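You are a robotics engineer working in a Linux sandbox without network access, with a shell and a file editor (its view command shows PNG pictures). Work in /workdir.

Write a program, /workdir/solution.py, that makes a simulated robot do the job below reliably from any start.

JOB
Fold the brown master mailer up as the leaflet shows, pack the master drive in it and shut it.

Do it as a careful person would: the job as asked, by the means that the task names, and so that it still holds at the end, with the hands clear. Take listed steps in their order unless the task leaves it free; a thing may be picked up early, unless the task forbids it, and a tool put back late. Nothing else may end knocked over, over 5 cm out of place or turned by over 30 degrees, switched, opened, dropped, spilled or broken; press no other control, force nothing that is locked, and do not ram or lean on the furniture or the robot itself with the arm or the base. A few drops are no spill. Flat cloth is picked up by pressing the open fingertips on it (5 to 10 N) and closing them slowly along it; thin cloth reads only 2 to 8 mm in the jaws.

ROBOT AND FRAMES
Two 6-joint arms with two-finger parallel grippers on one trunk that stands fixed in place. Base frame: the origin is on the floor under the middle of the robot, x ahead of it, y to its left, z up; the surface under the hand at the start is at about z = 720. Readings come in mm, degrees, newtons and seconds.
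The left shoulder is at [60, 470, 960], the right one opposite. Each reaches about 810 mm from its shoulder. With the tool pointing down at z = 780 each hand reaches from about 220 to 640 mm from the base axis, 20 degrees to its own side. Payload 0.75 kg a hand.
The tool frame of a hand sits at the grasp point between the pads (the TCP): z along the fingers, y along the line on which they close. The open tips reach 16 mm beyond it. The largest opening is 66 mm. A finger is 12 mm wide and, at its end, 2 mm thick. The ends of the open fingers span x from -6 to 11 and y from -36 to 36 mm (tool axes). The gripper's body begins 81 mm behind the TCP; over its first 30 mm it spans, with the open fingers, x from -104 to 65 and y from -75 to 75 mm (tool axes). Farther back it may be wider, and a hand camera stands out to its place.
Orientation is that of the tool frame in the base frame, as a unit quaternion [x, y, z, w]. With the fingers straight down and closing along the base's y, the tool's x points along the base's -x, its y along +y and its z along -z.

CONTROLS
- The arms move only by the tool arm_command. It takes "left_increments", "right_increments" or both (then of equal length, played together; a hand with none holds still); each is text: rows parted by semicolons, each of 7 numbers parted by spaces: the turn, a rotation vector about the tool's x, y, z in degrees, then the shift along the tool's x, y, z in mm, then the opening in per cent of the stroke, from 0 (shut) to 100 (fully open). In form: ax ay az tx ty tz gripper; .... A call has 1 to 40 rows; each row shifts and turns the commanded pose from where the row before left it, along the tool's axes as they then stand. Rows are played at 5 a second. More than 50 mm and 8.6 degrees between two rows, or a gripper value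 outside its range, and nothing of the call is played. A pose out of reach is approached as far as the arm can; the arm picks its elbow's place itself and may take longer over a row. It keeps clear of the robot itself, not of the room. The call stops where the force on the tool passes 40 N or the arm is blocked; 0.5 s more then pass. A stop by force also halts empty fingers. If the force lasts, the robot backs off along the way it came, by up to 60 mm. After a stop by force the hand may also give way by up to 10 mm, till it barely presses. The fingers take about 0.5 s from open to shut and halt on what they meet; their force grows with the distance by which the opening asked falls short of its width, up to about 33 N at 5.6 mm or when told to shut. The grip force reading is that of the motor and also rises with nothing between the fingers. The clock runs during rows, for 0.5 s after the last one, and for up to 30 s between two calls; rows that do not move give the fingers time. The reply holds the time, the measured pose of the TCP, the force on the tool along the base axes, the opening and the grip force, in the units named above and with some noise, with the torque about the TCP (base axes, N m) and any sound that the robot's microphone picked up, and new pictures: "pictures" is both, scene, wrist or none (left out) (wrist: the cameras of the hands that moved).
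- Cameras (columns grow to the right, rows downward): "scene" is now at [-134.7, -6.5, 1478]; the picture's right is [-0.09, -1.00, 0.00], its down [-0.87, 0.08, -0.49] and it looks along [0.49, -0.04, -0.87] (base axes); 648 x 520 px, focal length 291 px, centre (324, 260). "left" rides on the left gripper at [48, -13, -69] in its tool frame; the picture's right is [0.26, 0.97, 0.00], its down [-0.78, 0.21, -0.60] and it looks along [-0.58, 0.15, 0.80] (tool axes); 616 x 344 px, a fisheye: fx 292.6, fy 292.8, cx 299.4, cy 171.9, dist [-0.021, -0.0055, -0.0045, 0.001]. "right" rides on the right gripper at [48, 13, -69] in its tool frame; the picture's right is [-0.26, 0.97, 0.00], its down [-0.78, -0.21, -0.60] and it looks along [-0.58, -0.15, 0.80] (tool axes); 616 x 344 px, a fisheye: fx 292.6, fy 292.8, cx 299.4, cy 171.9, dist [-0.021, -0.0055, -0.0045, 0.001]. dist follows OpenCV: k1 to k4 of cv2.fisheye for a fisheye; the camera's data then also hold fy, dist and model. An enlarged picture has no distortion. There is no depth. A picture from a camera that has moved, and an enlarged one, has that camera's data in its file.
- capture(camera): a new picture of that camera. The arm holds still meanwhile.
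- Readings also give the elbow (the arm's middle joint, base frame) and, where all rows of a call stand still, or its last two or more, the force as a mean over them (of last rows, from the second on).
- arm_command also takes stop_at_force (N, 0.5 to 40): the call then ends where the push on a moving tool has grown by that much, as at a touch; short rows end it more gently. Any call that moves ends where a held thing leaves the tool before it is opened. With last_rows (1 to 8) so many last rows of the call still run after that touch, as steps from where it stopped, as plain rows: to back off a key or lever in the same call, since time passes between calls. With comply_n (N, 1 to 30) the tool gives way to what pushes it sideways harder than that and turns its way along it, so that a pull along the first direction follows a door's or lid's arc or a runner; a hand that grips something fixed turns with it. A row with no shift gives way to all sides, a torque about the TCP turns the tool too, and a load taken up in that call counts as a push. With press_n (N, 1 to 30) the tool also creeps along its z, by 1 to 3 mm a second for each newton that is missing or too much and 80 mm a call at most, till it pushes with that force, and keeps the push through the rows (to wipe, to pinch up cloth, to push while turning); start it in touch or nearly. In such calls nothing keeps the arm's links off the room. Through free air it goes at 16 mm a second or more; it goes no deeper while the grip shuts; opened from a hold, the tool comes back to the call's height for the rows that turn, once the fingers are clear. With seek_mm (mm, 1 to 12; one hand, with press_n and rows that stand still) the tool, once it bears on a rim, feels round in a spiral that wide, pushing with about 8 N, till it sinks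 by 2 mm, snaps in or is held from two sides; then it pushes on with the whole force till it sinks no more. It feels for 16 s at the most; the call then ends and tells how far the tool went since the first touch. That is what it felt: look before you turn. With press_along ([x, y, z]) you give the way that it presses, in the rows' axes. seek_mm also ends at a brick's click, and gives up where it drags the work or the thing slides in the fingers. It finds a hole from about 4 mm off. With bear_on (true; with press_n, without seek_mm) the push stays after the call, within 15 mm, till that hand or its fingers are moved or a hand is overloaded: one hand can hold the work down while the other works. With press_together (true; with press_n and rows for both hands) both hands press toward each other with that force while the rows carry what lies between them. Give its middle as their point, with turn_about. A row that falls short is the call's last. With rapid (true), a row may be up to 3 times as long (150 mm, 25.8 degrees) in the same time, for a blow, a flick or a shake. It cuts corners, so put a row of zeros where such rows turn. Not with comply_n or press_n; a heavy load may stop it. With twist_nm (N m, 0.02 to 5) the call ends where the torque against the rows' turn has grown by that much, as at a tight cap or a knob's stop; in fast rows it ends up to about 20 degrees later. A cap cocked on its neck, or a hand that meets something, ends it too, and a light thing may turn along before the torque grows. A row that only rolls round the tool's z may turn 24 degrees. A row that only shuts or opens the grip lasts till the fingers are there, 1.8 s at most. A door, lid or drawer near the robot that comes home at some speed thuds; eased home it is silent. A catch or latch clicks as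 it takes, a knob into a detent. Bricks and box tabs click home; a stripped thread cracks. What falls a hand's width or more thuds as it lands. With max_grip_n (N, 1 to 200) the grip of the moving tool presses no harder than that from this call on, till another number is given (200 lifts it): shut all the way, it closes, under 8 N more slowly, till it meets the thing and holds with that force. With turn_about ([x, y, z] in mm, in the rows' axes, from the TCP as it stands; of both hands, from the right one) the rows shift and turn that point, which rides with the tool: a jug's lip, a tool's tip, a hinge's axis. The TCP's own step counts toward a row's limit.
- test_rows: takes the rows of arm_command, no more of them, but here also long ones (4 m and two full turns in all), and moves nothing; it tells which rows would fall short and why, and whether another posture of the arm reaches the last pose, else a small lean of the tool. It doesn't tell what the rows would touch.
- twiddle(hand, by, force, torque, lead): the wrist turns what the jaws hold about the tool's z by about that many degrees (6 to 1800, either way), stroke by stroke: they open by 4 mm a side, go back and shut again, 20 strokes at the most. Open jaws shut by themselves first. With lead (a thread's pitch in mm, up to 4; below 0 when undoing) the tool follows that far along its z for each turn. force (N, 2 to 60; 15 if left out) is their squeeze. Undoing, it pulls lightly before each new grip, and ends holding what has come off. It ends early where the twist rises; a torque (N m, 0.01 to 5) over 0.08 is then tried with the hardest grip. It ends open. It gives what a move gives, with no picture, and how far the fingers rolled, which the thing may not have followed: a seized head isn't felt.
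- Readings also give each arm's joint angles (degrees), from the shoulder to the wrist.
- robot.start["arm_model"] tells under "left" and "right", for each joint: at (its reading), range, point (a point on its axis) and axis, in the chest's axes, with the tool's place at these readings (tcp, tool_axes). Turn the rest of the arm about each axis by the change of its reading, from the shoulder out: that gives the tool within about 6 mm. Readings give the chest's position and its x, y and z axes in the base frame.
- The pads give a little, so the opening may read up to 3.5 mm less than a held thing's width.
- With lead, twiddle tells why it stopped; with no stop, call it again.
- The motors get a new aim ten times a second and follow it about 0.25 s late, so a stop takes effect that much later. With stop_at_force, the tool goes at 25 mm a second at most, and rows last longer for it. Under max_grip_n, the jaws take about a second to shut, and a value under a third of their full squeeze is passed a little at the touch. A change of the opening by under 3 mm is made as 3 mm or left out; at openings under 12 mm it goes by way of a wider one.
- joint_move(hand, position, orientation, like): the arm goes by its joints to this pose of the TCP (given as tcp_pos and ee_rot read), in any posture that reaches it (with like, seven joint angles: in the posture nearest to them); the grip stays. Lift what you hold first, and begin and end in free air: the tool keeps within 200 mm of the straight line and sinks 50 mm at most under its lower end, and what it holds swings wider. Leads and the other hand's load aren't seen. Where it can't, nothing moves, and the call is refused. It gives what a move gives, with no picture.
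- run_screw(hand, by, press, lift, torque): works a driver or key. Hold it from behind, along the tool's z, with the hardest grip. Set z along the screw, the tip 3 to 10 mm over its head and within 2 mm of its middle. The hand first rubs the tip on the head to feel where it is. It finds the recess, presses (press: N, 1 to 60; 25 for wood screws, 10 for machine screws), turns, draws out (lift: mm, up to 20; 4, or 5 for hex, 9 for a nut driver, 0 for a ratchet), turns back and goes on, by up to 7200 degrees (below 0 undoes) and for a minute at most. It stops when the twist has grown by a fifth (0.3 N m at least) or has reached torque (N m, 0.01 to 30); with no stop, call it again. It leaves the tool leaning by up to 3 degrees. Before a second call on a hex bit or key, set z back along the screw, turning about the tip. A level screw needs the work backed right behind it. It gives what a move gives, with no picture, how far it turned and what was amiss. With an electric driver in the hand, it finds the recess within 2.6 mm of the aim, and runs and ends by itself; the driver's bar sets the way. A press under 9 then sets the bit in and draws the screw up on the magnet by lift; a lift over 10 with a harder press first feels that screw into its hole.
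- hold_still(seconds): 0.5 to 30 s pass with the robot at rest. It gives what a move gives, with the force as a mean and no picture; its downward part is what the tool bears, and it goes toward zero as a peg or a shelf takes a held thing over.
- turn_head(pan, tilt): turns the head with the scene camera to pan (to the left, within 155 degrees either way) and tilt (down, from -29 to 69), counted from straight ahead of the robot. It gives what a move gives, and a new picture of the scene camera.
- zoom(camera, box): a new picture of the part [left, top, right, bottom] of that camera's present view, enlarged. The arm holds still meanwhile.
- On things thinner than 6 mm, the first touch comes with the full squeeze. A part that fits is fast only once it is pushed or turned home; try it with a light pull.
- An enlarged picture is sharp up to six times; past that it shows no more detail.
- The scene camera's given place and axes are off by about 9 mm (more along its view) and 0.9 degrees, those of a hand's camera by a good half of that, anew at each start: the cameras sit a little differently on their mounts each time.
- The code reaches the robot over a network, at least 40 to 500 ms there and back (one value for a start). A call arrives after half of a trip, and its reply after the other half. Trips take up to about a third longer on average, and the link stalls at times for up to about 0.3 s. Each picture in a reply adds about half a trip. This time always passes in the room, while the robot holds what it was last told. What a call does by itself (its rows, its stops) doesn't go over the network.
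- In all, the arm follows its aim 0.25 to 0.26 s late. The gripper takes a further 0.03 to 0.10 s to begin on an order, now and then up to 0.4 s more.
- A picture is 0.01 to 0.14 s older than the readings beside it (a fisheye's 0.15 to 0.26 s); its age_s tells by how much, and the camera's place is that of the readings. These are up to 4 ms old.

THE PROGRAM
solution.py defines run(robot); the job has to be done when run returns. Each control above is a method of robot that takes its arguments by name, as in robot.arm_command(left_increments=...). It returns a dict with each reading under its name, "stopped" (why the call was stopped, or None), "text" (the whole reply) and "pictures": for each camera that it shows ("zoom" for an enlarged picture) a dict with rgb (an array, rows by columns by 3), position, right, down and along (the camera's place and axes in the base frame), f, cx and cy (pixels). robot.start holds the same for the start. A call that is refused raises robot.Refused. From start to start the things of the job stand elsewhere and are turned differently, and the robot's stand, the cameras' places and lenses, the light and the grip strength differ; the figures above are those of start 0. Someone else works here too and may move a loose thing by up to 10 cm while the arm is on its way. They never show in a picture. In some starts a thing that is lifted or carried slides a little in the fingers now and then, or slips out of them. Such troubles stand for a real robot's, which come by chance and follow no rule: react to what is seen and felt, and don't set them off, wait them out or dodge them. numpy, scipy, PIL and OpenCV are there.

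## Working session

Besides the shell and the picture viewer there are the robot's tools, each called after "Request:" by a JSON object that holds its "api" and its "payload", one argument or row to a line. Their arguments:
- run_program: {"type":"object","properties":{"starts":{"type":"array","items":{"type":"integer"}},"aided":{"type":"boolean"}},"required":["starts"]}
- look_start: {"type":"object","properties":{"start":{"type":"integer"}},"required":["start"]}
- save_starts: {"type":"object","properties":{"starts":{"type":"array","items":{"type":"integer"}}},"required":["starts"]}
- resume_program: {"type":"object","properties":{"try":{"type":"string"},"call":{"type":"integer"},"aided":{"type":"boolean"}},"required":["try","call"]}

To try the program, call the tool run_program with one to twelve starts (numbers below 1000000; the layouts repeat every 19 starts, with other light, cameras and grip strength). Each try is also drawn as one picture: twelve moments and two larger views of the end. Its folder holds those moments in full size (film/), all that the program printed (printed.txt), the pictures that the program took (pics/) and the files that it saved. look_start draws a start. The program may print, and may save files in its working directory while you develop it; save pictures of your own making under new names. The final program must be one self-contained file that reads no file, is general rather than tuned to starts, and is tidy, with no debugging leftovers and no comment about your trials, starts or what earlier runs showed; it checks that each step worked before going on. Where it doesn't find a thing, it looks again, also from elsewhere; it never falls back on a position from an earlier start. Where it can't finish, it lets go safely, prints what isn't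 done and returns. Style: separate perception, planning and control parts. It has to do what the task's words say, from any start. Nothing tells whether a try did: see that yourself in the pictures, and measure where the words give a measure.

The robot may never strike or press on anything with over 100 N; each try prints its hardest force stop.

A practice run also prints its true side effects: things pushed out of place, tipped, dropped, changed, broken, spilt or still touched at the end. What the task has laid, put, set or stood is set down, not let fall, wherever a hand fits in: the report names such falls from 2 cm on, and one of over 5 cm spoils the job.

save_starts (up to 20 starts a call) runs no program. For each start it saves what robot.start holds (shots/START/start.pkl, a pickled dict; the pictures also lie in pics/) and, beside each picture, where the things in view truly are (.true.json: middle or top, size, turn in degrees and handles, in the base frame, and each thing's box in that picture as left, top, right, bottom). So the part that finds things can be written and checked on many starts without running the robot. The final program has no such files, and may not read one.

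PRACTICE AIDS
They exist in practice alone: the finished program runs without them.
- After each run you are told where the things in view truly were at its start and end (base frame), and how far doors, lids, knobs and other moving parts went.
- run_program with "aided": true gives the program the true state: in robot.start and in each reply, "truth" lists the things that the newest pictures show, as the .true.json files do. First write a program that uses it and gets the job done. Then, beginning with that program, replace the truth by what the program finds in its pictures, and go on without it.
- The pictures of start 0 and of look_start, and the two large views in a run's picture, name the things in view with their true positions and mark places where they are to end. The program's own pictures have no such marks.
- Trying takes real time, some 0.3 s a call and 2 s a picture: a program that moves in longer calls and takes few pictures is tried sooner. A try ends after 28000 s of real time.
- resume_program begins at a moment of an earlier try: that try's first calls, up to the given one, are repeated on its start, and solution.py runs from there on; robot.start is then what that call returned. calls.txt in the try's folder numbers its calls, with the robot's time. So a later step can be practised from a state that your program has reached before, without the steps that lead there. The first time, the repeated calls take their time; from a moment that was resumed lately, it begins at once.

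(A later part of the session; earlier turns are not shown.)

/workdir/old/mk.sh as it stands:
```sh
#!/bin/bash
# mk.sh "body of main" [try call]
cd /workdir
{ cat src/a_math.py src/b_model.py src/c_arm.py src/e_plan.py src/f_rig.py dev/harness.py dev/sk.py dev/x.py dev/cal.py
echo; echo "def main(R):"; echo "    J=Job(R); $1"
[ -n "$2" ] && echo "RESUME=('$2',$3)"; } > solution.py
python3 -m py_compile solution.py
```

```bash
cd /workdir; ls; wc -l src/*; cat dev/mk.sh; cat dev/harness.py
```

```text
__pycache__
dev
old
pics
runs
shots
solution.py
src
start0
  124 src/a_math.py
   81 src/b_model.py
   93 src/c_arm.py
  453 src/d_see.py
  416 src/e_plan.py
  169 src/f_rig.py
  591 src/g_job.py
 1927 total
#!/bin/bash
# mk.sh ["extra code"] [try call]
cd /workdir
{ cat src/[a-g]_*.py dev/harness.py; echo "$1"
[ -n "$2" ] && echo "RESUME=('$2',$3)"; } > solution.py
python3 -m py_compile solution.py
# ---- development harness: logging, truth-based eyes, record/resume ----
import sys, pickle, time, glob
np.set_printoptions(precision=1,suppress=True,linewidth=220)
_TN={'front':'front wall','back':'back wall','lid':'lid','tuck':'tuck flap','front ear':'front ear','back ear':'back ear','outer':'outer wall','top':'wall top','inner':'inner wall','wing':'lid wing'}
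_AB={'front':'F','back':'B','lid':'lid','tuck':'tuck','front ear':'fe','back ear':'be','outer':'o','top':'t','inner':'i','wing':'w'}
def _tn(n): return 'brown master mailer '+(_TN[n] if isinstance(n,str) else HAND[n[1]]+' '+_TN[n[0]])
def ab(n): return _AB[n] if isinstance(n,str) else HAND[n[1]][0]+_AB[n[0]]
def true_angles(r):
    T={x['name']:x for x in r.get('truth',[])}
    return {n:T[_tn(n)]['now'] for n in PANELS if n!='base' and _tn(n) in T}
def true_drive(r):
    for x in r.get('truth',[]):
        if x['name']=='master drive': return x
def true_pose(r,known={}):
    T={x['name']:x for x in r.get('truth',[])}; A={**known,**true_angles(r)}; P=[];Q=[]; b=T.get('brown master mailer')
    if b: P.append((0,0)); Q.append(b['centre'][:2])
    for n,(par,p,_,_) in PANELS.items():
        if par is None or _tn(n) not in T or n[0]=='wing': continue
        q=par; ok=True
        while q!='base': ok&=q in A; q=PANELS[q][0]
        if ok: P.append(panel_point(par,A,p[0],{'back ear':83.5,'front ear':-83.5}.get(n[0],p[1]),MID)[:2]); Q.append(T[_tn(n)]['pivot'][:2])
    if len(P)<2 and not b: return None
    P=np.array(P,float);Q=np.array(Q,float); p=P-P.mean(0); q=Q-Q.mean(0); y=np.radians(b['yaw']) if b else 0; w=3e3 if b else 0
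    yaw=np.degrees(np.arctan2((p[:,0]*q[:,1]-p[:,1]*q[:,0]).sum()+w*np.sin(y),(p*q).sum()+w*np.cos(y)))
    return on_table(*(Q.mean(0)-turn((0,0,1),yaw)[:2,:2]@P.mean(0)),yaw)
OUT=[]; FINE=False; ECHO=False; T00=time.time(); RESUME=None
def say(*a):
    OUT.append(' '.join(str(x) for x in a))
    if ECHO: print(OUT[-1])
    else: open('out.txt','w').write('\n'.join(OUT)+'\n')
class Rec:
    def __init__(s,robot):
        s._r=robot; s.Refused=robot.Refused; s._old=[]; s.rig=None; s.A={}; s.shown={}; s.P=None; s.ptxt=''
        if RESUME and not ECHO: s._old=pickle.load(open(glob.glob('/workdir/runs/'+RESUME[0]+'*/rec.pkl')[0],'rb'))[:RESUME[1]+1]
        s.start=s._old[0][2] if s._old else robot.start; s._log=[('start',{},s.start)]
    def note(s,i,name,kw,r):
        f=sys._getframe(2)
        while f.f_code.co_name in ('go','swing','together','play','wait','look','locate','picture','<lambda>','_look','track','looking_round'): f=f.f_back
        s.A.update(true_angles(r)); P=true_pose(r,s.A); s.P=s.P if P is None else P; t='%d %.0f %s'%(i,r.get('time',0),f.f_code.co_name if name=='arm_command' else name[:4])
        if s.P is not None:
            b=[x for x in r.get('truth',[]) if x['name']=='brown master mailer']
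            p=' (%.0f %.0f %.0f%s)'%(s.P[0,3],s.P[1,3],yaw_of(s.P),' t%g'%b[0]['tilt'] if b and b[0]['tilt'] else '')
            if p!=s.ptxt: t+=p; s.ptxt=p
        for n,a in s.A.items():
            if abs(a-s.shown.get(n,0))>=1.5: t+=' %s=%.0f'%(ab(n),a); s.shown[n]=a
        for sd,h in HAND.items():
            if s.rig and h+'_increments' in kw:
                arm=s.rig.arms[sd]; M=arm.model.chain(arm.joints(r))[0]; I=inverse(s.rig.work if s.P is None else s.P); v=lambda x:' '.join(('%.1f' if FINE else '%.0f')%(a+1e-9) for a in x).replace('-0 ','0 ')
                t+=' |%s %s e %s F %s o%.0f'%(h[0],v(apply(I@M,arm.way.contact)),v(I[:3,:3]@(apply(M,arm.way.contact)-arm.way.tip)),v(-I[:3,:3]@r[h+'_wrist_force']),r[h+'_opening'])
        x=' '.join(l for l in r.get('text','').split('\n') if not l.startswith(('left_','right_','chest','head','time','left joints allow','right joints allow','stops so far','taken')))
        if name!='zoom': say(t,'' if 'of its own' in x else x[:200])
    def __getattr__(s,name):
        def f(**kw):
            i=len(s._log)
            if i<len(s._old):
                assert s._old[i][0]==name,(i,name,s._old[i][0]); r=s._old[i][2]
                if s._old[i][1]!=kw: say('!! differs',i)
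            else:
                try: r=getattr(s._r,name)(**kw)
                except s.Refused as e: r=dict(refused=str(e))
            s._log.append((name,kw,r))
            if 'refused' in r: say('REFUSED',r['refused']); raise s.Refused(r['refused'])
            s.note(i,name,kw,r); return r
        return f

_print=print
def print(*a):
    if ECHO: _print(*a)
    else: say('##',*a); _print(*a)
LOOKS=[]
_Eyes=Eyes
class Eyes(_Eyes):
    def track(s,pose):
        R=s.robot; before=dict(s.angles); worked=dict(s.expected); out=_Eyes.track(s,pose); share,p,A,_=out
        LOOKS.append(dict(i=len(R._log)-1,pose=pose,before=before,angles={**before,**worked},worked=worked,out=(p,A,share),mount=s.mount,screens=s.screens(),P=R.P,A=dict(R.A),pal=vars(s.palette),clutter=list(s.clutter)))
        if R.P is not None:
            d=inverse(R.P)@p
            say('   see %d sh %.2f d(%.1f %.1f %.1f)'%(len(R._log)-1,share,d[0,3],d[1,3],yaw_of(d)),' '.join('%s %.0f/%.0f'%(ab(n),A[n],R.A.get(n,0)) for n in A if n in worked or (n in('back','lid') and abs(A[n]-R.A.get(n,0))>3)))
        else: say('   see %d sh %.2f (%.0f %.0f %.0f)'%(len(R._log)-1,share,p[0,3],p[1,3],yaw_of(p)),' '.join('%s %.0f'%(ab(n),A[n]) for n in A if n in worked or n in('back','lid')))
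        return out
    def measure_by_edge(s,name): _Eyes.measure_by_edge(s,name); say('   edge',ab(name),s.angles[name],s.robot.A.get(name))
    def top_is_even(s):
        r=_Eyes.top_is_even(s); say('   even',r,[round(float(s.view.roughness(apply(s.pose,block(steps(u-4,u+4,2),steps(-42,42,1),[WALL+CARD]))).reshape(5,-1).mean(0).max()),2) for u in (-64,64)]); return r
    def drive_near(s,guess,height=0.):
        p=_Eyes.drive_near(s,guess,height); d=true_drive(s.robot._log[-1][2])
        say('   drive',None if p is None else '%.1f %.1f %.0f'%(p[0,3],p[1,3],wrap(yaw_of(p),180)),d and (d['centre'],wrap(d['yaw'],180),d['tilt'])); return p
_Cal=Calibration
class Calibration(_Cal):
    def fit(s,reach):
        t=time.process_time(); n=_Cal.fit(s,reach); tips=np.vstack(hand_solids(0)[:2])
        say('   cal',n,s.x,np.array([apply(s.tool(s.x,sd,q),tips)[:,2].min()-z for sd,q,z in s.touches]),'%.1fs'%(time.process_time()-t)); return n
class TruthEyes:
    def __init__(s,robot,screens): s.R=robot; s.pose=None; s.angles={n:0. for n in PANELS if n!='base'}
    def look(s): s.R.capture(camera='scene'); s.angles.update(s.R.A); s.pose=s.R.P
    def expect(s,a): pass
    def measure_by_edge(s,n): pass
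    def top_is_even(s): return True
    def crowding(s,p): return 0
    def find_drive(s): d=true_drive(s.R.capture(camera='scene')); return on_table(*d['centre'][:2],d['yaw'])
    def drive_near(s,guess,height=0): return s.find_drive()
    drive_is_inside=_Eyes.drive_is_inside
_Job=Job
class Job(_Job):
    def __init__(s,robot): _Job.__init__(s,robot); robot.rig=s.rig; globals()['J']=s
    def steps(s): return _Job.steps(s)[FIRST:LAST]
FIRST=0; LAST=None
_run=run
def run(robot):
    R=Rec(robot)
    try: _run(R)
    except Exception:
        import traceback; say(traceback.format_exc()); raise
    finally:
        if not ECHO: pickle.dump(R._log,open('rec.pkl','wb')); pickle.dump(LOOKS,open('looks.pkl','wb'))
```

```bash
cd /workdir; cat src/f_rig.py src/g_job.py
```

```text
# ======================================================================
# Control: the arms
# ======================================================================


class Arm:
    """Turns waypoints into rows, making up for the joints' offsets, sag, friction and softness."""

    def __init__(self, side, reading):
        self.name = HAND[side]
        self.nominal = Kinematics(reading["arm_model"][self.name], reading["chest position"][2] * UP)
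        self.model = self.nominal
        self.rub, self.command = np.zeros(6), None
        self.take_over(reading, STROKE)

    def joints(self, reading):
        pose = frame(Rotation.from_quat(reading[self.name + "_ee_rot"]).as_matrix(), reading[self.name + "_tcp_pos"])
        return self.nominal.solve(pose, np.array(reading[self.name + "_joint angles"])[JOINTS])[0]

    def take_over(self, reading, gap):
        """Go on from where the arm has come to rest; its commanded pose is not known."""
        self.q, self.anchored = self.joints(reading), False
        self.way = Way(self.model.chain(self.q)[0] @ shift(*TIP), gap)

    def correct(self, offsets):
        self.model = self.nominal.corrected(offsets)
        self.way.pose = self.model.chain(self.q)[0] @ shift(*self.way.contact)

    def solids(self, reading):
        """Convex parts that cover the hand and the forearm."""
        pose, _, points = self.model.chain(self.joints(reading))
        forearm = np.vstack([points[j] + block(*[(-40, 40)] * 3) for j in (2, 4)])
        return [apply(pose, part) for part in hand_solids(reading[self.name + "_opening"])] + [forearm]

    def spread(self, ways, speed):
        """Fill in waypoints, one for each row."""
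        filled, last = [], self.way
        for goal in ways:
            length = max(np.linalg.norm(goal.tip - last.tip), np.linalg.norm(goal.tcp[:3, 3] - last.tcp[:3, 3]) / 2)
            angle = np.linalg.norm(rotvec(last.pose[:3, :3].T @ goal.pose[:3, :3]))
            count = int(np.ceil(max(5 * length / speed, angle / 6.5, np.linalg.norm(goal.force - last.force) / 3,
                                    abs(goal.gap - last.gap) / 22, 0.5)))
            filled += [last.towards(goal, (i + 1) / count) for i in range(count)]
            last = goal
        return filled

    def swing(self, goal):
        """Waypoints of a move by the joints, for big turns of the wrist."""
        q, fits = self.model.posture(goal.tcp)
        require(fits, f"the {self.name} hand cannot reach {goal.tip.round()}")
        ways = []
        for part in steps(0, 1, 6 / max(6, np.abs(q - self.q).max()))[1:]:
            between = self.way.but().towards(goal, part)
            between.pose = self.model.chain(self.q + (q - self.q) * part)[0] @ shift(*between.contact)
            ways.append(between)
        return ways

    def postures(self, ways):
        q = self.q
        for goal in ways:
            q, fits = self.model.follow(goal.tcp, q)
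            require(fits, f"the {self.name} hand cannot reach {goal.tip.round()}")
            yield goal, q

    def rows(self, postures):
        rows = []
        for goal, q in postures:
            self.rub = np.clip(self.rub + (q - self.q) / 0.08, -1, 1)
            sag, band = self.model.droop(q)
            aim = self.nominal.chain(q - sag + band * self.rub + self.model.give(q, goal.force, goal.contact))[0]
            step = inverse(self.command) @ aim
            twist, move = at_most(rotvec(step[:3, :3]), 8.5), at_most(step[:3, 3], 49.5)
            rows.append([*twist, *move, np.clip(100 * goal.gap / STROKE, 0, 100)])
            self.q, self.way, self.command = q, goal, self.command @ frame(spin(twist), move)
        return [" ".join(f"{value:.4f}" for value in row) for row in rows]


class Rig:
    """Both arms. Waypoints are given in a work frame, mostly the mailer's."""

    def __init__(self, robot):
        self.robot, self.reading = robot, robot.start
        self.arms = {side: Arm(side, robot.start) for side in HAND}
        self.work = np.eye(4)
        self.clicked = False

    def anchor(self, side):
        """Make the commanded pose known, by a joint move to where the hand is; till one is taken, it is a guess."""
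        arm = self.arms[side]
        arm.command = pose = arm.nominal.chain(self.joints(side))[0]
        with contextlib.suppress(self.robot.Refused):
            self.reading = self.robot.joint_move(
                hand=arm.name, position=pose[:3, 3].tolist(), like=self.reading[arm.name + "_joint angles"],
                orientation=Rotation.from_matrix(pose[:3, :3]).as_quat().tolist())
            arm.anchored = True

    def joints(self, side):
        return self.arms[side].joints(self.reading)

    def solids(self):
        return [part for arm in self.arms.values() for part in arm.solids(self.reading)]

    def way(self, side):
        return self.arms[side].way.seen_from(inverse(self.work))

    def tip(self, side):
        arm = self.arms[side]
        return apply(inverse(self.work) @ arm.model.chain(self.joints(side))[0], arm.way.contact)

    def opening(self, side):
        return self.reading[HAND[side] + "_opening"]

    def heard_click(self):
        """Whether something has clicked since this was last asked."""
        clicked, self.clicked = self.clicked, False
        return clicked

    def wait(self, seconds):
        self.reading = self.robot.hold_still(seconds=seconds)

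    def local(self, ways):
        return [w.seen_from(inverse(self.work)) for w in ways]

    def spread(self, side, ways, speed):
        return self.local(self.arms[side].spread([w.seen_from(self.work) for w in ways], speed))

    def go(self, side, *ways, speed=120):
        self.together({side: ways}, speed)

    def swing(self, goals):
        """Move by the joints, through free air."""
        self.together({side: self.local(self.arms[side].swing(goal.seen_from(self.work)))
                       for side, goal in goals.items()}, 200)

    def together(self, paths, speed=120):
        """Move along waypoints. Nothing moves unless all of them are within reach."""
        paths = {side: self.arms[side].spread([w.seen_from(self.work) for w in ways], speed)
                 for side, ways in paths.items()}
        count = max(map(len, paths.values()))
        paths = {side: list(self.arms[side].postures(ways + ways[-1:] * (count - len(ways))))
                 for side, ways in paths.items()}
        done = 0
        for _ in range(count // 40 + 5):
            done += self.play({side: ways[done:done + 40] for side, ways in paths.items()})
            if done == count:
                return
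        raise Trouble("an arm cannot follow its path")

    def play(self, paths):
        """One call. Gives the number of rows that are done with."""
        for side in paths:
            if not self.arms[side].anchored:
                self.anchor(side)
        rows = {HAND[side] + "_increments": "; ".join(self.arms[side].rows(ways)) for side, ways in paths.items()}
        self.reading = self.robot.arm_command(pictures="none", **rows)
        self.clicked |= "click" in self.reading["text"]
        short, stop = re.search(r"out of reach.*?row (\d+)", self.reading["text"]), self.reading["stopped"]
        for side in HAND if stop else paths if short else ():
            arm = self.arms[side]
            arm.take_over(self.reading, self.opening(side) if arm.way.gap else 0.0)
        if stop:
            # Card that gives way between jaws which are not yet shut can read as a thing that slips out of them.
            slip = re.search(r"row (\d+).*left the tool", stop)
            require(slip and all(any(spot.gap for spot, _ in ways) for ways in paths.values()),
                    f"a move was stopped ({stop})")
            return int(slip.group(1)) - 1
        return int(short.group(1)) if short else max(map(len, paths.values()))


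# ======================================================================
# Control: the job
# ======================================================================


class Job:
    """Each step starts from what the camera shows and ends with a check, so that it can be tried again."""

    TRIES = 4

    def __init__(self, robot):
        self.rig = Rig(robot)
        self.eyes = Eyes(robot, self.rig.solids)
        self.mishaps = Trouble, robot.Refused
        self.calibration = None
        self.place = None  # where the mailer is being worked on
        self.grip = None  # the hand that steadies the box, and the wall that it holds
        self.locked = set()  # the sides whose tabs have clicked

    def steps(self):
        return [
            ("finding the mailer and the hands", self.get_bearings),
            ("laying the blank out", self.lay_out),
            ("raising the back wall", self.back_wall),
            ("raising the front wall", self.front_wall),
            ("folding the left ears in", lambda: self.ears(LEFT)),
            ("folding the right ears in", lambda: self.ears(RIGHT)),
            ("rolling the right side wall in", lambda: self.side_wall(RIGHT)),
            ("rolling the left side wall in", lambda: self.side_wall(LEFT)),
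            ("folding the left wing", lambda: self.wing(LEFT)),
            ("folding the right wing", lambda: self.wing(RIGHT)),
            ("folding the tuck flap", self.tuck),
            ("packing the drive", self.pack),
            ("shutting the lid", self.shut),
        ]

    def attempt(self, name, step):
        for tried in range(self.TRIES):
            try:
                if tried and self.place is not None:
                    self.look()
                self.bring_to_place()
                step()
                return True
            except self.mishaps as trouble:
                print(f"{name}: {trouble}")
                self.free_hands()
        return False

    # ---- Shared moves

    def look(self):
        self.eyes.look()
        self.rig.work = self.eyes.pose

    def check_mailer(self, within):
        """Just before a touch: the mailer has to be where it was."""
        before = self.eyes.pose
        self.eyes.look()
        require(near(before, self.eyes.pose, within, within / 2), "the mailer has moved")

    def look_again(self):
        self.check_mailer(16)
        self.rig.work = self.eyes.pose

    def angle(self, name):
        return self.eyes.angles[name]

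    @property
    def lid(self):
        """The lid's angle from upright."""
        return self.angle("back") + self.angle("lid") - 90

    @property
    def models(self):
        return {side: arm.model for side, arm in self.rig.arms.items()}

    def withdraw(self, *sides):
        self.rig.swing({side: out_of_sight(side).seen_from(inverse(self.rig.work)) for side in sides or HAND})

    def free_hands(self):
        """From anywhere: stop pressing, let go, draw back along the fingers and move away."""
        rig = self.rig
        self.grip, rig.work = None, BENCH

        def draw_back(side):
            here, opening = rig.way(side).but(), rig.opening(side)
            loose = here.but(gap=min(STROKE, max(here.gap, opening + 24))) if opening > 1 else here
            rig.go(side, here, loose, loose, speed=60)
            rig.go(side, loose.but(back=50), speed=60)

        def rise(side):
            here = rig.way(side)
            rig.go(side, here.but(by=(side * max(0, 150 - side * here.tip[0]), 0, max(0, 150 - here.tip[2]))))

        for side, move in itertools.product(HAND, (draw_back, rise, self.withdraw)):
            try:
                move(side)
            except self.mishaps as trouble:
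                print(f"clearing the {HAND[side]} hand: {trouble}")

    def hold(self, spot, side, force):
        self.rig.go(side, spot.but(by=18 * UP))
        self.rig.go(side, spot, spot.pressing(force), speed=30)

    def unhold(self, side):
        here = self.rig.way(side)
        self.rig.go(side, here.but(), here.but(by=5 * UP), here.but(by=20 * UP))

    def steady(self, side, wall="front"):
        """Have the box held by a wall."""
        rig = self.rig
        if self.grip == (side, wall):
            return
        self.let_go()
        far, close, grip = wall_grip(side, wall)
        rig.swing({side: far, -side: parked(-side)})
        self.look_again()
        rig.go(side, close, grip, grip.but(gap=0), grip.but(gap=0), grip.but(gap=0).pressing(5), speed=80)
        self.grip = side, wall
        require(rig.opening(side) > 1, "the fingers missed the wall")
        self.look()

    def let_go(self):
        if self.grip:
            side = self.grip[0]
            here = self.rig.way(side).but()
            far, close, grip = wall_grip(*self.grip)
            self.grip = None
            self.rig.go(side, here, here.but(gap=36), here.but(gap=36),
                        *[here.but(by=spot.tip - grip.tip, gap=36) for spot in (close, far)])

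    def slide(self, goal, *sides):
        """Slide the mailer to another place on the table, with the hands as they are on it."""
        held = {side: [self.rig.way(side).but()] for side in sides}
        self.rig.work = goal
        self.rig.together(held, speed=45)
        self.eyes.pose = self.place = goal
        if self.grip:
            self.rig.go(self.grip[0], self.rig.way(self.grip[0]).pressing(5))

    def bring_to_place(self):
        """Slide a mailer that is well off its place there, by its flat flaps or by a wall that the lid leaves free."""
        if self.place is None or near(self.place, self.eyes.pose, 25, 8) or self.lid > 20:
            return
        self.let_go()
        self.withdraw()
        if self.angle(("outer", RIGHT)) < 20:
            self.drag(self.place)
        else:
            side, wall = plan_slide(self.models, self.eyes.pose, self.place, self.locked)
            self.steady(side, wall)
            self.slide(self.place, side)
            self.let_go()
        self.withdraw()
        self.look()
        require(near(self.place, self.eyes.pose, 25, 8), "the mailer is not in its place")

    # ---- Finding and laying out

    def get_bearings(self):
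        rig, eyes = self.rig, self.eyes
        rig.work = np.eye(4)
        self.withdraw()
        eyes.survey()
        self.calibration = Calibration({side: arm.nominal for side, arm in rig.arms.items()}, eyes.camera.pose)
        for spots in zip(*map(showing_fingers, HAND)):
            rig.swing(dict(zip(HAND, spots)))
            view = eyes.picture((spots[0].tip + spots[1].tip) / 2 + 15 * UP, 175)
            self.calibration.sights += [(side, rig.joints(side), view) for side in HAND]
        self.withdraw()
        self.calibration.fit(26)
        self.calibrate()
        eyes.note_surroundings()

    def calibrate(self):
        fit = self.calibration
        require(fit.fit(7) >= 5, "the fingertips are not clearly seen")
        for side, arm in self.rig.arms.items():
            arm.correct(fit.offsets(fit.x, side))
        self.eyes.move_camera(fit.camera_move(fit.x))
        self.look()

    def lay_out(self):
< truncated lines 356-462 >
...ve(), "the drive has slipped out of the fingers")

    def set_down(self, place):
        rig = self.rig
        rig.go(RIGHT, place.but(gap=0), place.but(gap=0).pressing(4), speed=20)
        rig.go(RIGHT, *[place.but(by=z * UP, gap=gap) for z, gap in ((0, 62), (0, 62), (25, 62), (62, 50), (105, 50))],
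               speed=80)

    # ---- Folding the tray

    def back_wall(self):
        rig, eyes = self.rig, self.eyes
        holder = on_card(RIGHT, 62, -23, 41, -8, 87)
        if self.angle("back") < 20:
            self.pry_wing()
            rig.go(LEFT, beside_wing(10, 25), *round_to_wing())
            self.unhold(RIGHT)
            self.hold(holder, RIGHT, 16)
            self.look()
            rig.go(LEFT, under_wing(-122, 3), under_wing(-96, 3), speed=40)
            pinch = wing_pinch(4, 3)
            rig.go(LEFT, *[rig.way(LEFT).towards(pinch, part) for part in steps(0.125, 1, 0.125)], pinch, pinch)
        else:
            pinch = wing_pinch(self.angle("back"), self.angle("lid"))
            rig.swing({LEFT: pinch.but(back=60, gap=STROKE), RIGHT: holder.but(by=(30, -20, 90))})
            self.look_again()
            self.hold(holder, RIGHT, 16)
            rig.go(LEFT, pinch.but(gap=STROKE), pinch, pinch, speed=60)
        require(rig.opening(LEFT) > 1, "the fingers missed the wing")
        eyes.expect({"back": 47, "lid": 5, WING: 30})
        rig.go(LEFT, *[wing_pinch(angle, push=2) for angle in steps(self.angle("back") + 8, 85, 7)],
               *[wing_pinch(angle, 0) for angle in steps(80, 50, 10)], speed=70)
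        self.unhold(RIGHT)
        self.look()
        self.slide(folding_place(self.place, eyes.crowding), LEFT, RIGHT)
        self.look()
        self.crease_back()
        self.crease_front()

    def pry_wing(self):
        rig = self.rig
        holder = on_card(RIGHT, 58, 170, 42, -15, 90)
        rig.swing({LEFT: beside_wing(8, 100), RIGHT: holder.but(by=100 * UP)})
        self.look_again()
        self.hold(holder, RIGHT, 19)
        self.look()
        holder = rig.way(RIGHT)
        for _ in range(3):
            if self.angle(WING) >= 18:
                break
            rig.go(LEFT, beside_wing(7, 40), beside_wing(7, 15))
            rig.go(LEFT, beside_wing(7, 0), beside_wing(7, -1).pressing(5), speed=25)
            floor = rig.tip(LEFT)[2]
            first = prying(floor, 32, 0.5)
            self.eyes.expect({WING: 32})
            for path in (first + [first[-1].but(), beside_wing(3, 16), beside_wing(5, floor + 2)],
                         prying(floor, 54, 2)):
                path = rig.spread(LEFT, path, 18)
                rig.together({LEFT: path, RIGHT: [holder.but(force=holder.force - spot.force * (0.6, 0.6, 0))
                                                  for spot in path]})
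            rig.go(LEFT, rig.way(LEFT).but(), beside_wing(14, 30))
            self.look()
        require(self.angle(WING) >= 18, "the wing does not lift")

    def crease_back(self):
        """Fold the back wall well past upright, so that it springs back to upright, and straighten the lid on it."""
        rig = self.rig
        self.hold(on_card(RIGHT, 106, -86, 42, -15), RIGHT, 20)
        self.eyes.expect({"back": 82, "lid": -3, WING: 2, (EAR[BACK], LEFT): -12, (EAR[BACK], RIGHT): -12})
        rig.go(LEFT, *[wing_pinch(angle, 8, push=3.5) for angle in steps(60, 155, 7)], speed=70)
        rig.wait(8)
        rig.go(LEFT, *[wing_pinch(angle, 0) for angle in steps(155, 92, 10)],
               *[wing_pinch(92, -angle, 0, angle / 9) for angle in steps(0, 42, 7)], wing_pinch(92, -8, 0), speed=70)
        self.unhold(RIGHT)
        require(rig.opening(LEFT) > 1, "the wing slipped out of the fingers")
        self.look()

    def crease_front(self):
        """Tip the blank over the pinned front wall, which then stands off the table for a finger to get under."""
        rig = self.rig
        self.hold(on_card(RIGHT, 63, -73, 44, -18), RIGHT, 20)
        self.eyes.expect({"front": 20})
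        rig.go(LEFT, *[tipped_forward(angle, 3) for angle in steps(0, 60, 6)], speed=60)
        rig.wait(2)
        rig.go(LEFT, *[tipped_forward(angle) for angle in steps(60, 22, 8)], speed=80)
        rig.go(LEFT, tipped_forward(22).but(gap=40), tipped_forward(22).but(gap=40, back=50))
        here = rig.way(RIGHT)
        rig.go(RIGHT, here.but(), here.but(by=14 * UP), speed=12)
        rig.go(RIGHT, here.but(by=(10, 0, 50)), way(RIGHT, (135, -60, 70), 45, -10))
        self.look()
        require(self.angle("back") > 65, "the back wall does not stay up")
        require(self.angle("front") > 10, "the front wall does not lift")

    def front_wall(self):
        rig = self.rig
        holder = on_card(RIGHT, 110, 9, 40)
        rig.swing({LEFT: way(LEFT, (-100, -50, 130), 10, -10, -80, STROKE), RIGHT: holder.but(by=(25, -30, 66))})
        self.look_again()
        self.hold(holder, RIGHT, 20)
        self.look()
        self.eyes.expect({"front": 87, (EAR[FRONT], LEFT): -9, (EAR[FRONT], RIGHT): -9})
        rig.go(LEFT, before_front(110).but(by=(0, 10, 0)), before_front(75), before_front(5), speed=160)
        rig.go(LEFT, *[front_push(angle, np.interp(angle, (8, 30, 120, 150), (0, 4, 6, 10)))
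                       for angle in steps(8, 148, 8)], speed=40)
        rig.wait(8)
        rig.go(LEFT, *[front_push(angle, max(0, (angle - 90) / 9)) for angle in steps(145, 75, 10)],
               front_push(75).but(by=(0, -5, 60)), speed=60)
        self.unhold(RIGHT)
        rig.go(LEFT, rig.way(LEFT).but(by=(-170, 0, 30)), speed=200)
        self.look()
        self.eyes.measure_by_edge("front")
        require(self.angle("front") > 65, "the front wall does not stay up")

    def ears(self, side):
        rig, eyes = self.rig, self.eyes
        self.steady(-side)
        for end in (FRONT, BACK):
            name = EAR[end], side
            if end == FRONT:
                eyes.measure_by_edge(name)
            if self.angle(name) > 60:
                continue
            eyes.expect({name: 85, "back": min(self.angle("back"), 74 if end == BACK else 90)})
            rig.go(side, before_ear(side, end, 75), before_ear(side, end, 30), speed=150)
            last = ear_push(side, end, 168).but(force=(0, 3 * end, 0))
            rig.go(side, *[ear_push(side, end, angle) for angle in steps(-25, 160, 10)], last, last, last, speed=70)
            rig.go(side, *[ear_push(side, end, angle) for angle in steps(160, 70, 15)],
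                   ear_push(side, end, 70, 70, 45), way(side, (side * 160, 0, 85), 50))
            self.look()
            if end == FRONT:
                eyes.measure_by_edge(name)
            require(self.angle(name) > 60, f"the {EAR[end]} does not stay in")

    def side_wall(self, side):
        if side not in self.locked:
            self.steady(-side)
            if self.angle("back") < 80:
                self.right_back_wall(side)
            self.raise_side(side)
            self.rig.go(side, *side_roll(side), speed=28)
            if side == RIGHT:
                self.slide(TRAY_PLACE, LEFT, RIGHT)
            self.seat_tabs(side)
            self.look()
        require(side in self.locked, "the tabs have not clicked into their slots")
        require(self.angle(("outer", side)) > 70, "the side wall does not stay up")

    def raise_side(self, side):
        rig, creases = self.rig, [(name, side) for name in ("outer", "top", "inner")]
        if side == RIGHT and self.place is TRAY_PLACE:
            self.slide(folding_place(self.place, self.eyes.crowding), LEFT)
            self.look()
        self.eyes.expect(dict.fromkeys(creases, 90))
        rig.go(side, at_flap(side, SIDE_EDGE + 12, 70), at_flap(side, SIDE_EDGE + 12, 9))
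        if sum(map(self.angle, creases)) < 55:
            self.get_under_flap(side)
            rig.go(side, *side_sweep(side), speed=28)
        else:
            rig.go(side, *side_lift(side), speed=28)

    def right_back_wall(self, side):
        """Folding the ears has bent the back wall outward; it has to be upright before they are locked in."""
        rig, lid = self.rig, self.angle("lid")
        self.eyes.expect({"back": 88})
        rig.go(side, behind_lid(side, 85, lid, 160), behind_lid(side, 60, lid, 150), behind_lid(side, 60, lid),
               speed=150)
        rig.go(side, behind_lid(side, 80, lid), behind_lid(side, 95, lid), speed=50)
        rig.go(side, behind_lid(side, 80, lid), behind_lid(side, 80, lid, 170), speed=150)
        self.look()

    def get_under_flap(self, side):
        """The steadying hand tilts the box, so that a finger gets under the side flap."""
        rig = self.rig
        held = rig.way(-side)
        rig.go(-side, tilted(held, side, 0), tilted(held, side, 10), speed=30)
        rig.go(side, at_flap(side, SIDE_EDGE - 18, 9), speed=60)
        rig.together({-side: rig.spread(-side, [tilted(held, side, 0), held], 12),
                      side: rig.spread(side, [at_flap(side, SIDE_EDGE - 20, 16)], 8)})

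    def seat_tabs(self, side):
        """Pinch the double wall and rock the hand till the tabs click; if they do not, roll the flap in afresh."""
        rig = self.rig
        pinch = [side_pinch(side, gap, z, 6) for gap, z in ((40, 30), (28, 31), (16, 32), (0, 32), (0, 32))]
        afresh = [side_pinch(side, 40, 34, 6), side_pinch(side, 44, 47, 12), *side_roll(side), *pinch]
        for before, up, down in ((pinch, 12, -14), ([], 10, -18), (afresh, 12, -14), ([], 10, -18)):
            rig.go(side, *before, *[side_pinch(side, 0, 31, up)] * 2, *[side_pinch(side, 0, 30, down)] * 2, speed=22)
            if rig.heard_click():
                self.locked.add(side)
                break
        loose = rig.way(side).but(gap=30)
        rig.go(side, loose, loose, loose.but(back=60), loose.but(by=(side * 80, 0, 20), back=60), parked(side))

    # ---- The lid and the drive

    def wing(self, side):
        """Fold a wing by hand, then squeeze it flat against the lid so that it stays at a right angle."""
        rig, eyes, name = self.rig, self.eyes, ("wing", side)
        self.steady(-side, "front" if side == LEFT else "side")
        if side == RIGHT:
            self.slide(LID_PLACE, LEFT)
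            self.look()

        def at(u, gap, fold=0.0, back=0.0):
            return at_wing(side, eyes.angles, u, gap, fold).but(back=back)

        rig.swing({side: at(50, STROKE, back=60)})
        start = self.angle(name)
        if start < 46:
            eyes.expect({name: 57})
            rig.go(side, at(22, STROKE, start, 40), at(22, STROKE, start), at(22, 0, start), at(22, 0, start), speed=90)
            require(rig.opening(side) > 1, "the fingers missed the wing")
            rig.go(side, *[at(22, 0, angle) for angle in steps(start, 108, 8)], *[at(22, 0, 108)] * 8, speed=90)
            rig.go(side, *[at(22, 0, angle) for angle in steps(108, 60, 10)], at(22, 30, 60), at(22, 30, 60, 50),
                   at(55, 56, back=60))
            self.look()
        eyes.expect({name: 100})
        rig.go(side, at(45, 56))
        rig.go(side, at(10, 56), at(-14, 56), at(-22, 46), at(-24, 24), speed=40)
        rig.go(side, at(-24, 0), at(-24, 0))
        rig.wait(2)
        rig.go(side, at(-24, 24), at(-20, 40), at(10, 46), at(55, 56, back=30), speed=60)
        self.look()
        require(self.angle(name) > 80, "the wing does not stay folded")

    def tuck(self):
        rig = self.rig
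        self.steady(LEFT, "side")
        lid, tuck = self.lid, self.angle("tuck")
        out = tuck_lean(self.models[RIGHT], self.eyes.pose, lid, tuck)

        def folding(start, end, step):
            return [tuck_pinch(*blend([(0, *start), (1, *end)], part), out) for part in steps(0, 1, step)]

        astride, loose = tuck_pinch(lid, tuck, out, STROKE), tuck_pinch(-45, 68, out, 40)
        rig.swing({RIGHT: astride.but(by=(60, 0, 0), back=50)})
        rig.go(RIGHT, astride.but(back=40), astride, astride.but(gap=0), astride.but(gap=0), speed=80)
        require(rig.opening(RIGHT) > 1, "the fingers missed the tuck flap")
        self.eyes.expect({"lid": -43, "tuck": 67})
        rig.go(RIGHT, *folding((lid, tuck), (-80, 120), 0.08), speed=70)
        rig.wait(4)
        rig.go(RIGHT, *folding((-80, 120), (-45, 68), 0.2), loose, loose.but(back=60), speed=70)
        rig.go(RIGHT, loose.but(by=(110, -30, 20), back=60))
        self.look()
        require(self.angle("tuck") > 48, "the tuck flap does not stay folded")

    def pack(self):
        eyes = self.eyes
        self.let_go()
        self.withdraw()
        self.look()
        if not eyes.drive_is_inside():
            self.place = packing_place(eyes.spot_drive())
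            self.bring_to_place()
            drive = self.drive_within_reach()
            self.carry_drive(drive, eyes.pose @ shift(0, 1, CARD), OVER_THE_WALL)
            self.look()
            require(eyes.drive_is_inside(), "the drive is not in the box")
        self.place = LID_PLACE

    def shut(self):
        """The right hand brings the lid down and tucks its flap in, while the left one backs the box."""
        rig, eyes = self.rig, self.eyes
        lid, tuck = min(self.lid, 25), self.angle("tuck")
        path = lowering_lid(lid, tuck)
        ready = path[0].but(by=18 * np.array([0, cosd(lid + tuck), sind(lid + tuck)]))
        rig.swing({RIGHT: ready.but(by=(130, -40, 10))})
        self.look_again()
        eyes.expect({"lid": 45, "tuck": 93})
        rig.go(RIGHT, ready.but(by=(70, 0, 10)), ready)
        rig.go(RIGHT, *path, speed=50)
        rig.swing({LEFT: behind_box(15, 90, -170)})
        eyes.locate()
        require(near(rig.work, eyes.pose, 16, 8), "the box has slid away under the fingers")
        rig.work = eyes.pose
        eyes.expect({"lid": 90, "tuck": 90, ("wing", LEFT): 92, ("wing", RIGHT): 92})
        rig.go(LEFT, behind_box(26, 70, -100), behind_box(26, 30), behind_box(24, 10))
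        rig.go(LEFT, behind_box(12, 8), behind_box(12, 3), behind_box(12, 3).pressing(14), speed=25)
        rig.go(RIGHT, *[lid_span(*angles, force=(0, 4, -3)) for angles in [(52, 116)] * 5 + [(62, 116), (71, 114)]],
               speed=20)
        rig.go(RIGHT, on_lid(73, -4, 5), on_lid(80, 8, 7), on_lid(89, 10, 9), speed=20)
        rig.wait(4)
        rig.go(RIGHT, on_lid(90, 10).but(by=5 * UP), speed=20)
        here = rig.way(LEFT)
        rig.together({RIGHT: [on_lid(90, 10).but(by=70 * UP), on_lid(90, 0).but(by=(170, 0, 90))],
                      LEFT: [here.but(by=by) for by in ((0, 0, 0), (0, 15, 10), (0, 20, 80), (-170, 0, 110))]})
        self.withdraw()
        rig.wait(3)
        self.look()
        require(self.lid > 75 and eyes.top_is_even(), "the lid does not stay shut")


def run(robot):
    job = Job(robot)
    todo = job.steps()
    for done, (name, step) in enumerate(todo):
        if not job.attempt(name, step):
            print("Not done: " + ", ".join(name for name, _ in todo[done:]))
            return
    print("The mailer is folded, packed and shut.")
```

```bash
cd /workdir; sed -n 180,300p src/g_job.py
```

```text
        require(fit.fit(7) >= 5, "the fingertips are not clearly seen")
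        for side, arm in self.rig.arms.items():
            arm.correct(fit.offsets(fit.x, side))
        self.eyes.move_camera(fit.camera_move(fit.x))
        self.look()

    def lay_out(self):
        """Put the drive aside if it is in the way, and slide the blank to where both hands can fold it."""
        rig, eyes = self.rig, self.eyes
        self.look()
        goal = flat_place(eyes.pose)
        if not is_aside(eyes.find_drive(), eyes.pose, goal):
            drive = self.drive_within_reach()
            self.carry_drive(drive, place_aside(eyes.pose, goal, eyes.crowding))
            require(is_aside(eyes.find_drive(), eyes.pose, goal), "the drive is still in the way")
            self.look()
        self.drag(goal)
        self.feel_card({LEFT: on_card(LEFT, -98, 168, 36), RIGHT: on_card(RIGHT, 60, 150, 38, -10, 90)})
        rig.together({side: [rig.way(side).but(), rig.way(side).but(by=60 * UP)] for side in HAND})
        self.calibrate()
        self.place = goal

    def feel_card(self, spots):
        """Press on the flat card, which also tells how high the fingertips truly are."""
        rig = self.rig
        rig.swing({side: spot.but(by=70 * UP) for side, spot in spots.items()})
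        self.look_again()
        rig.together({side: [spot.but(by=15 * UP)] for side, spot in spots.items()})
        rig.together({side: [spot, spot.pressing(8), spot.pressing(8)] for side, spot in spots.items()}, speed=30)
        self.calibration.touches += [(side, rig.joints(side), TABLE_Z + CARD - 1) for side in spots]

    def drag(self, goal):
        rig, eyes = self.rig, self.eyes
        for _ in range(3):
            paths = plan_drag(self.models, eyes.pose, goal, self.angle("back") < 20)
            self.feel_card({side: path[0].seen_from(inverse(rig.work)) for side, path in paths.items()})
            rig.work = np.eye(4)
            self.drag_along(paths)
            eyes.pose = goal
            self.look()
            if near(goal, eyes.pose, 8, 3):
                break
        require(near(goal, eyes.pose, 16, 6), "the blank does not follow the fingers")

    def drag_along(self, paths):
        """Fingertips that press on a thing take it along their paths, ease off and rise."""
        rig = self.rig
        paths = {side: [spot.but(by=(rig.tip(side)[2] - spot.tip[2]) * UP) for spot in path]
                 for side, path in paths.items()}
        rig.together({side: dragging(path, 9) for side, path in paths.items()}, speed=60)
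        rig.together({side: [path[-1].pressing(force) for force in (6, 4, 2, 1, 0)] + [path[-1].but(by=5 * UP)]
                      for side, path in paths.items()}, speed=20)
        rig.together({side: [path[-1].but(by=70 * UP)] for side, path in paths.items()})

    def drive_within_reach(self):
        """The drive's pose, after a fingertip has slid it if it lay too far off or too near to be gripped."""
        rig, eyes = self.rig, self.eyes
        drive = eyes.find_drive()
        if not way_to_go(drive):
            return drive
        rig.work = np.eye(4)
        path = plan_nudge(self.models[RIGHT], drive, eyes.obstacles())
        rig.swing({RIGHT: path[0].but(by=90 * UP)})
        self.check_drive(drive, 12)
        self.hold(path[0], RIGHT, 8)
        self.drag_along({RIGHT: path})
        self.withdraw(RIGHT)
        self.look_again()
        return eyes.find_drive()

    def check_drive(self, drive, within):
        """Just before a touch: the drive has to be where it was."""
        seen = self.eyes.drive_near(drive)
        require(seen is not None and near(drive, seen, within, within + 1), "the drive has moved")

    def carry_drive(self, drive, goal, route=()):
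        """Carry the drive to a goal, low over the table; `route` holds the shifts from the goal to pass on the way."""
        rig = self.rig
        rig.work = np.eye(4)
        pick, path, place = plan_carry(self.models[RIGHT], drive, goal, route, self.eyes.obstacles())
        rig.swing({RIGHT: pick.but(by=110 * UP)})
        rig.go(RIGHT, pick.but(by=45 * UP))
        self.check_drive(drive, 4)
        self.grip_drive(pick)
        try:
            self.carry(*path[:2])
            if route:
                self.check_mailer(8)
                self.carry(*path[2:])
            self.set_down(place)
        except self.mishaps:
            if self.holds_drive():
                self.carry(rig.way(RIGHT).but(by=20 * UP), pick.but(by=(WALL + 32) * UP), path[0])
                self.set_down(pick)
            raise
        self.withdraw(RIGHT)

    def grip_drive(self, pick):
        """The jaws are barely wider than the drive: where a finger lands on it, try a little to either side."""
        rig = self.rig
        for aside in (0, 5, -5):
            spot = pick.but(by=aside * pick.pose[:3, 1])
            rig.go(RIGHT, spot.but(by=28 * UP), spot, speed=60)
            if rig.tip(RIGHT)[2] < spot.tip[2] + 4:
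                rig.go(RIGHT, spot.but(gap=0), spot.but(gap=0))
                break
        require(self.holds_drive(), "the fingers missed the drive")

    def holds_drive(self):
        return 46 < self.rig.opening(RIGHT) < 57 and self.rig.way(RIGHT).gap == 0

    def carry(self, *path):
        self.rig.go(RIGHT, *[spot.but(gap=0) for spot in path], speed=100)
        require(self.holds_drive(), "the drive has slipped out of the fingers")

    def set_down(self, place):
        rig = self.rig
        rig.go(RIGHT, place.but(gap=0), place.but(gap=0).pressing(4), speed=20)
        rig.go(RIGHT, *[place.but(by=z * UP, gap=gap) for z, gap in ((0, 62), (0, 62), (25, 62), (62, 50), (105, 50))],
               speed=80)
```

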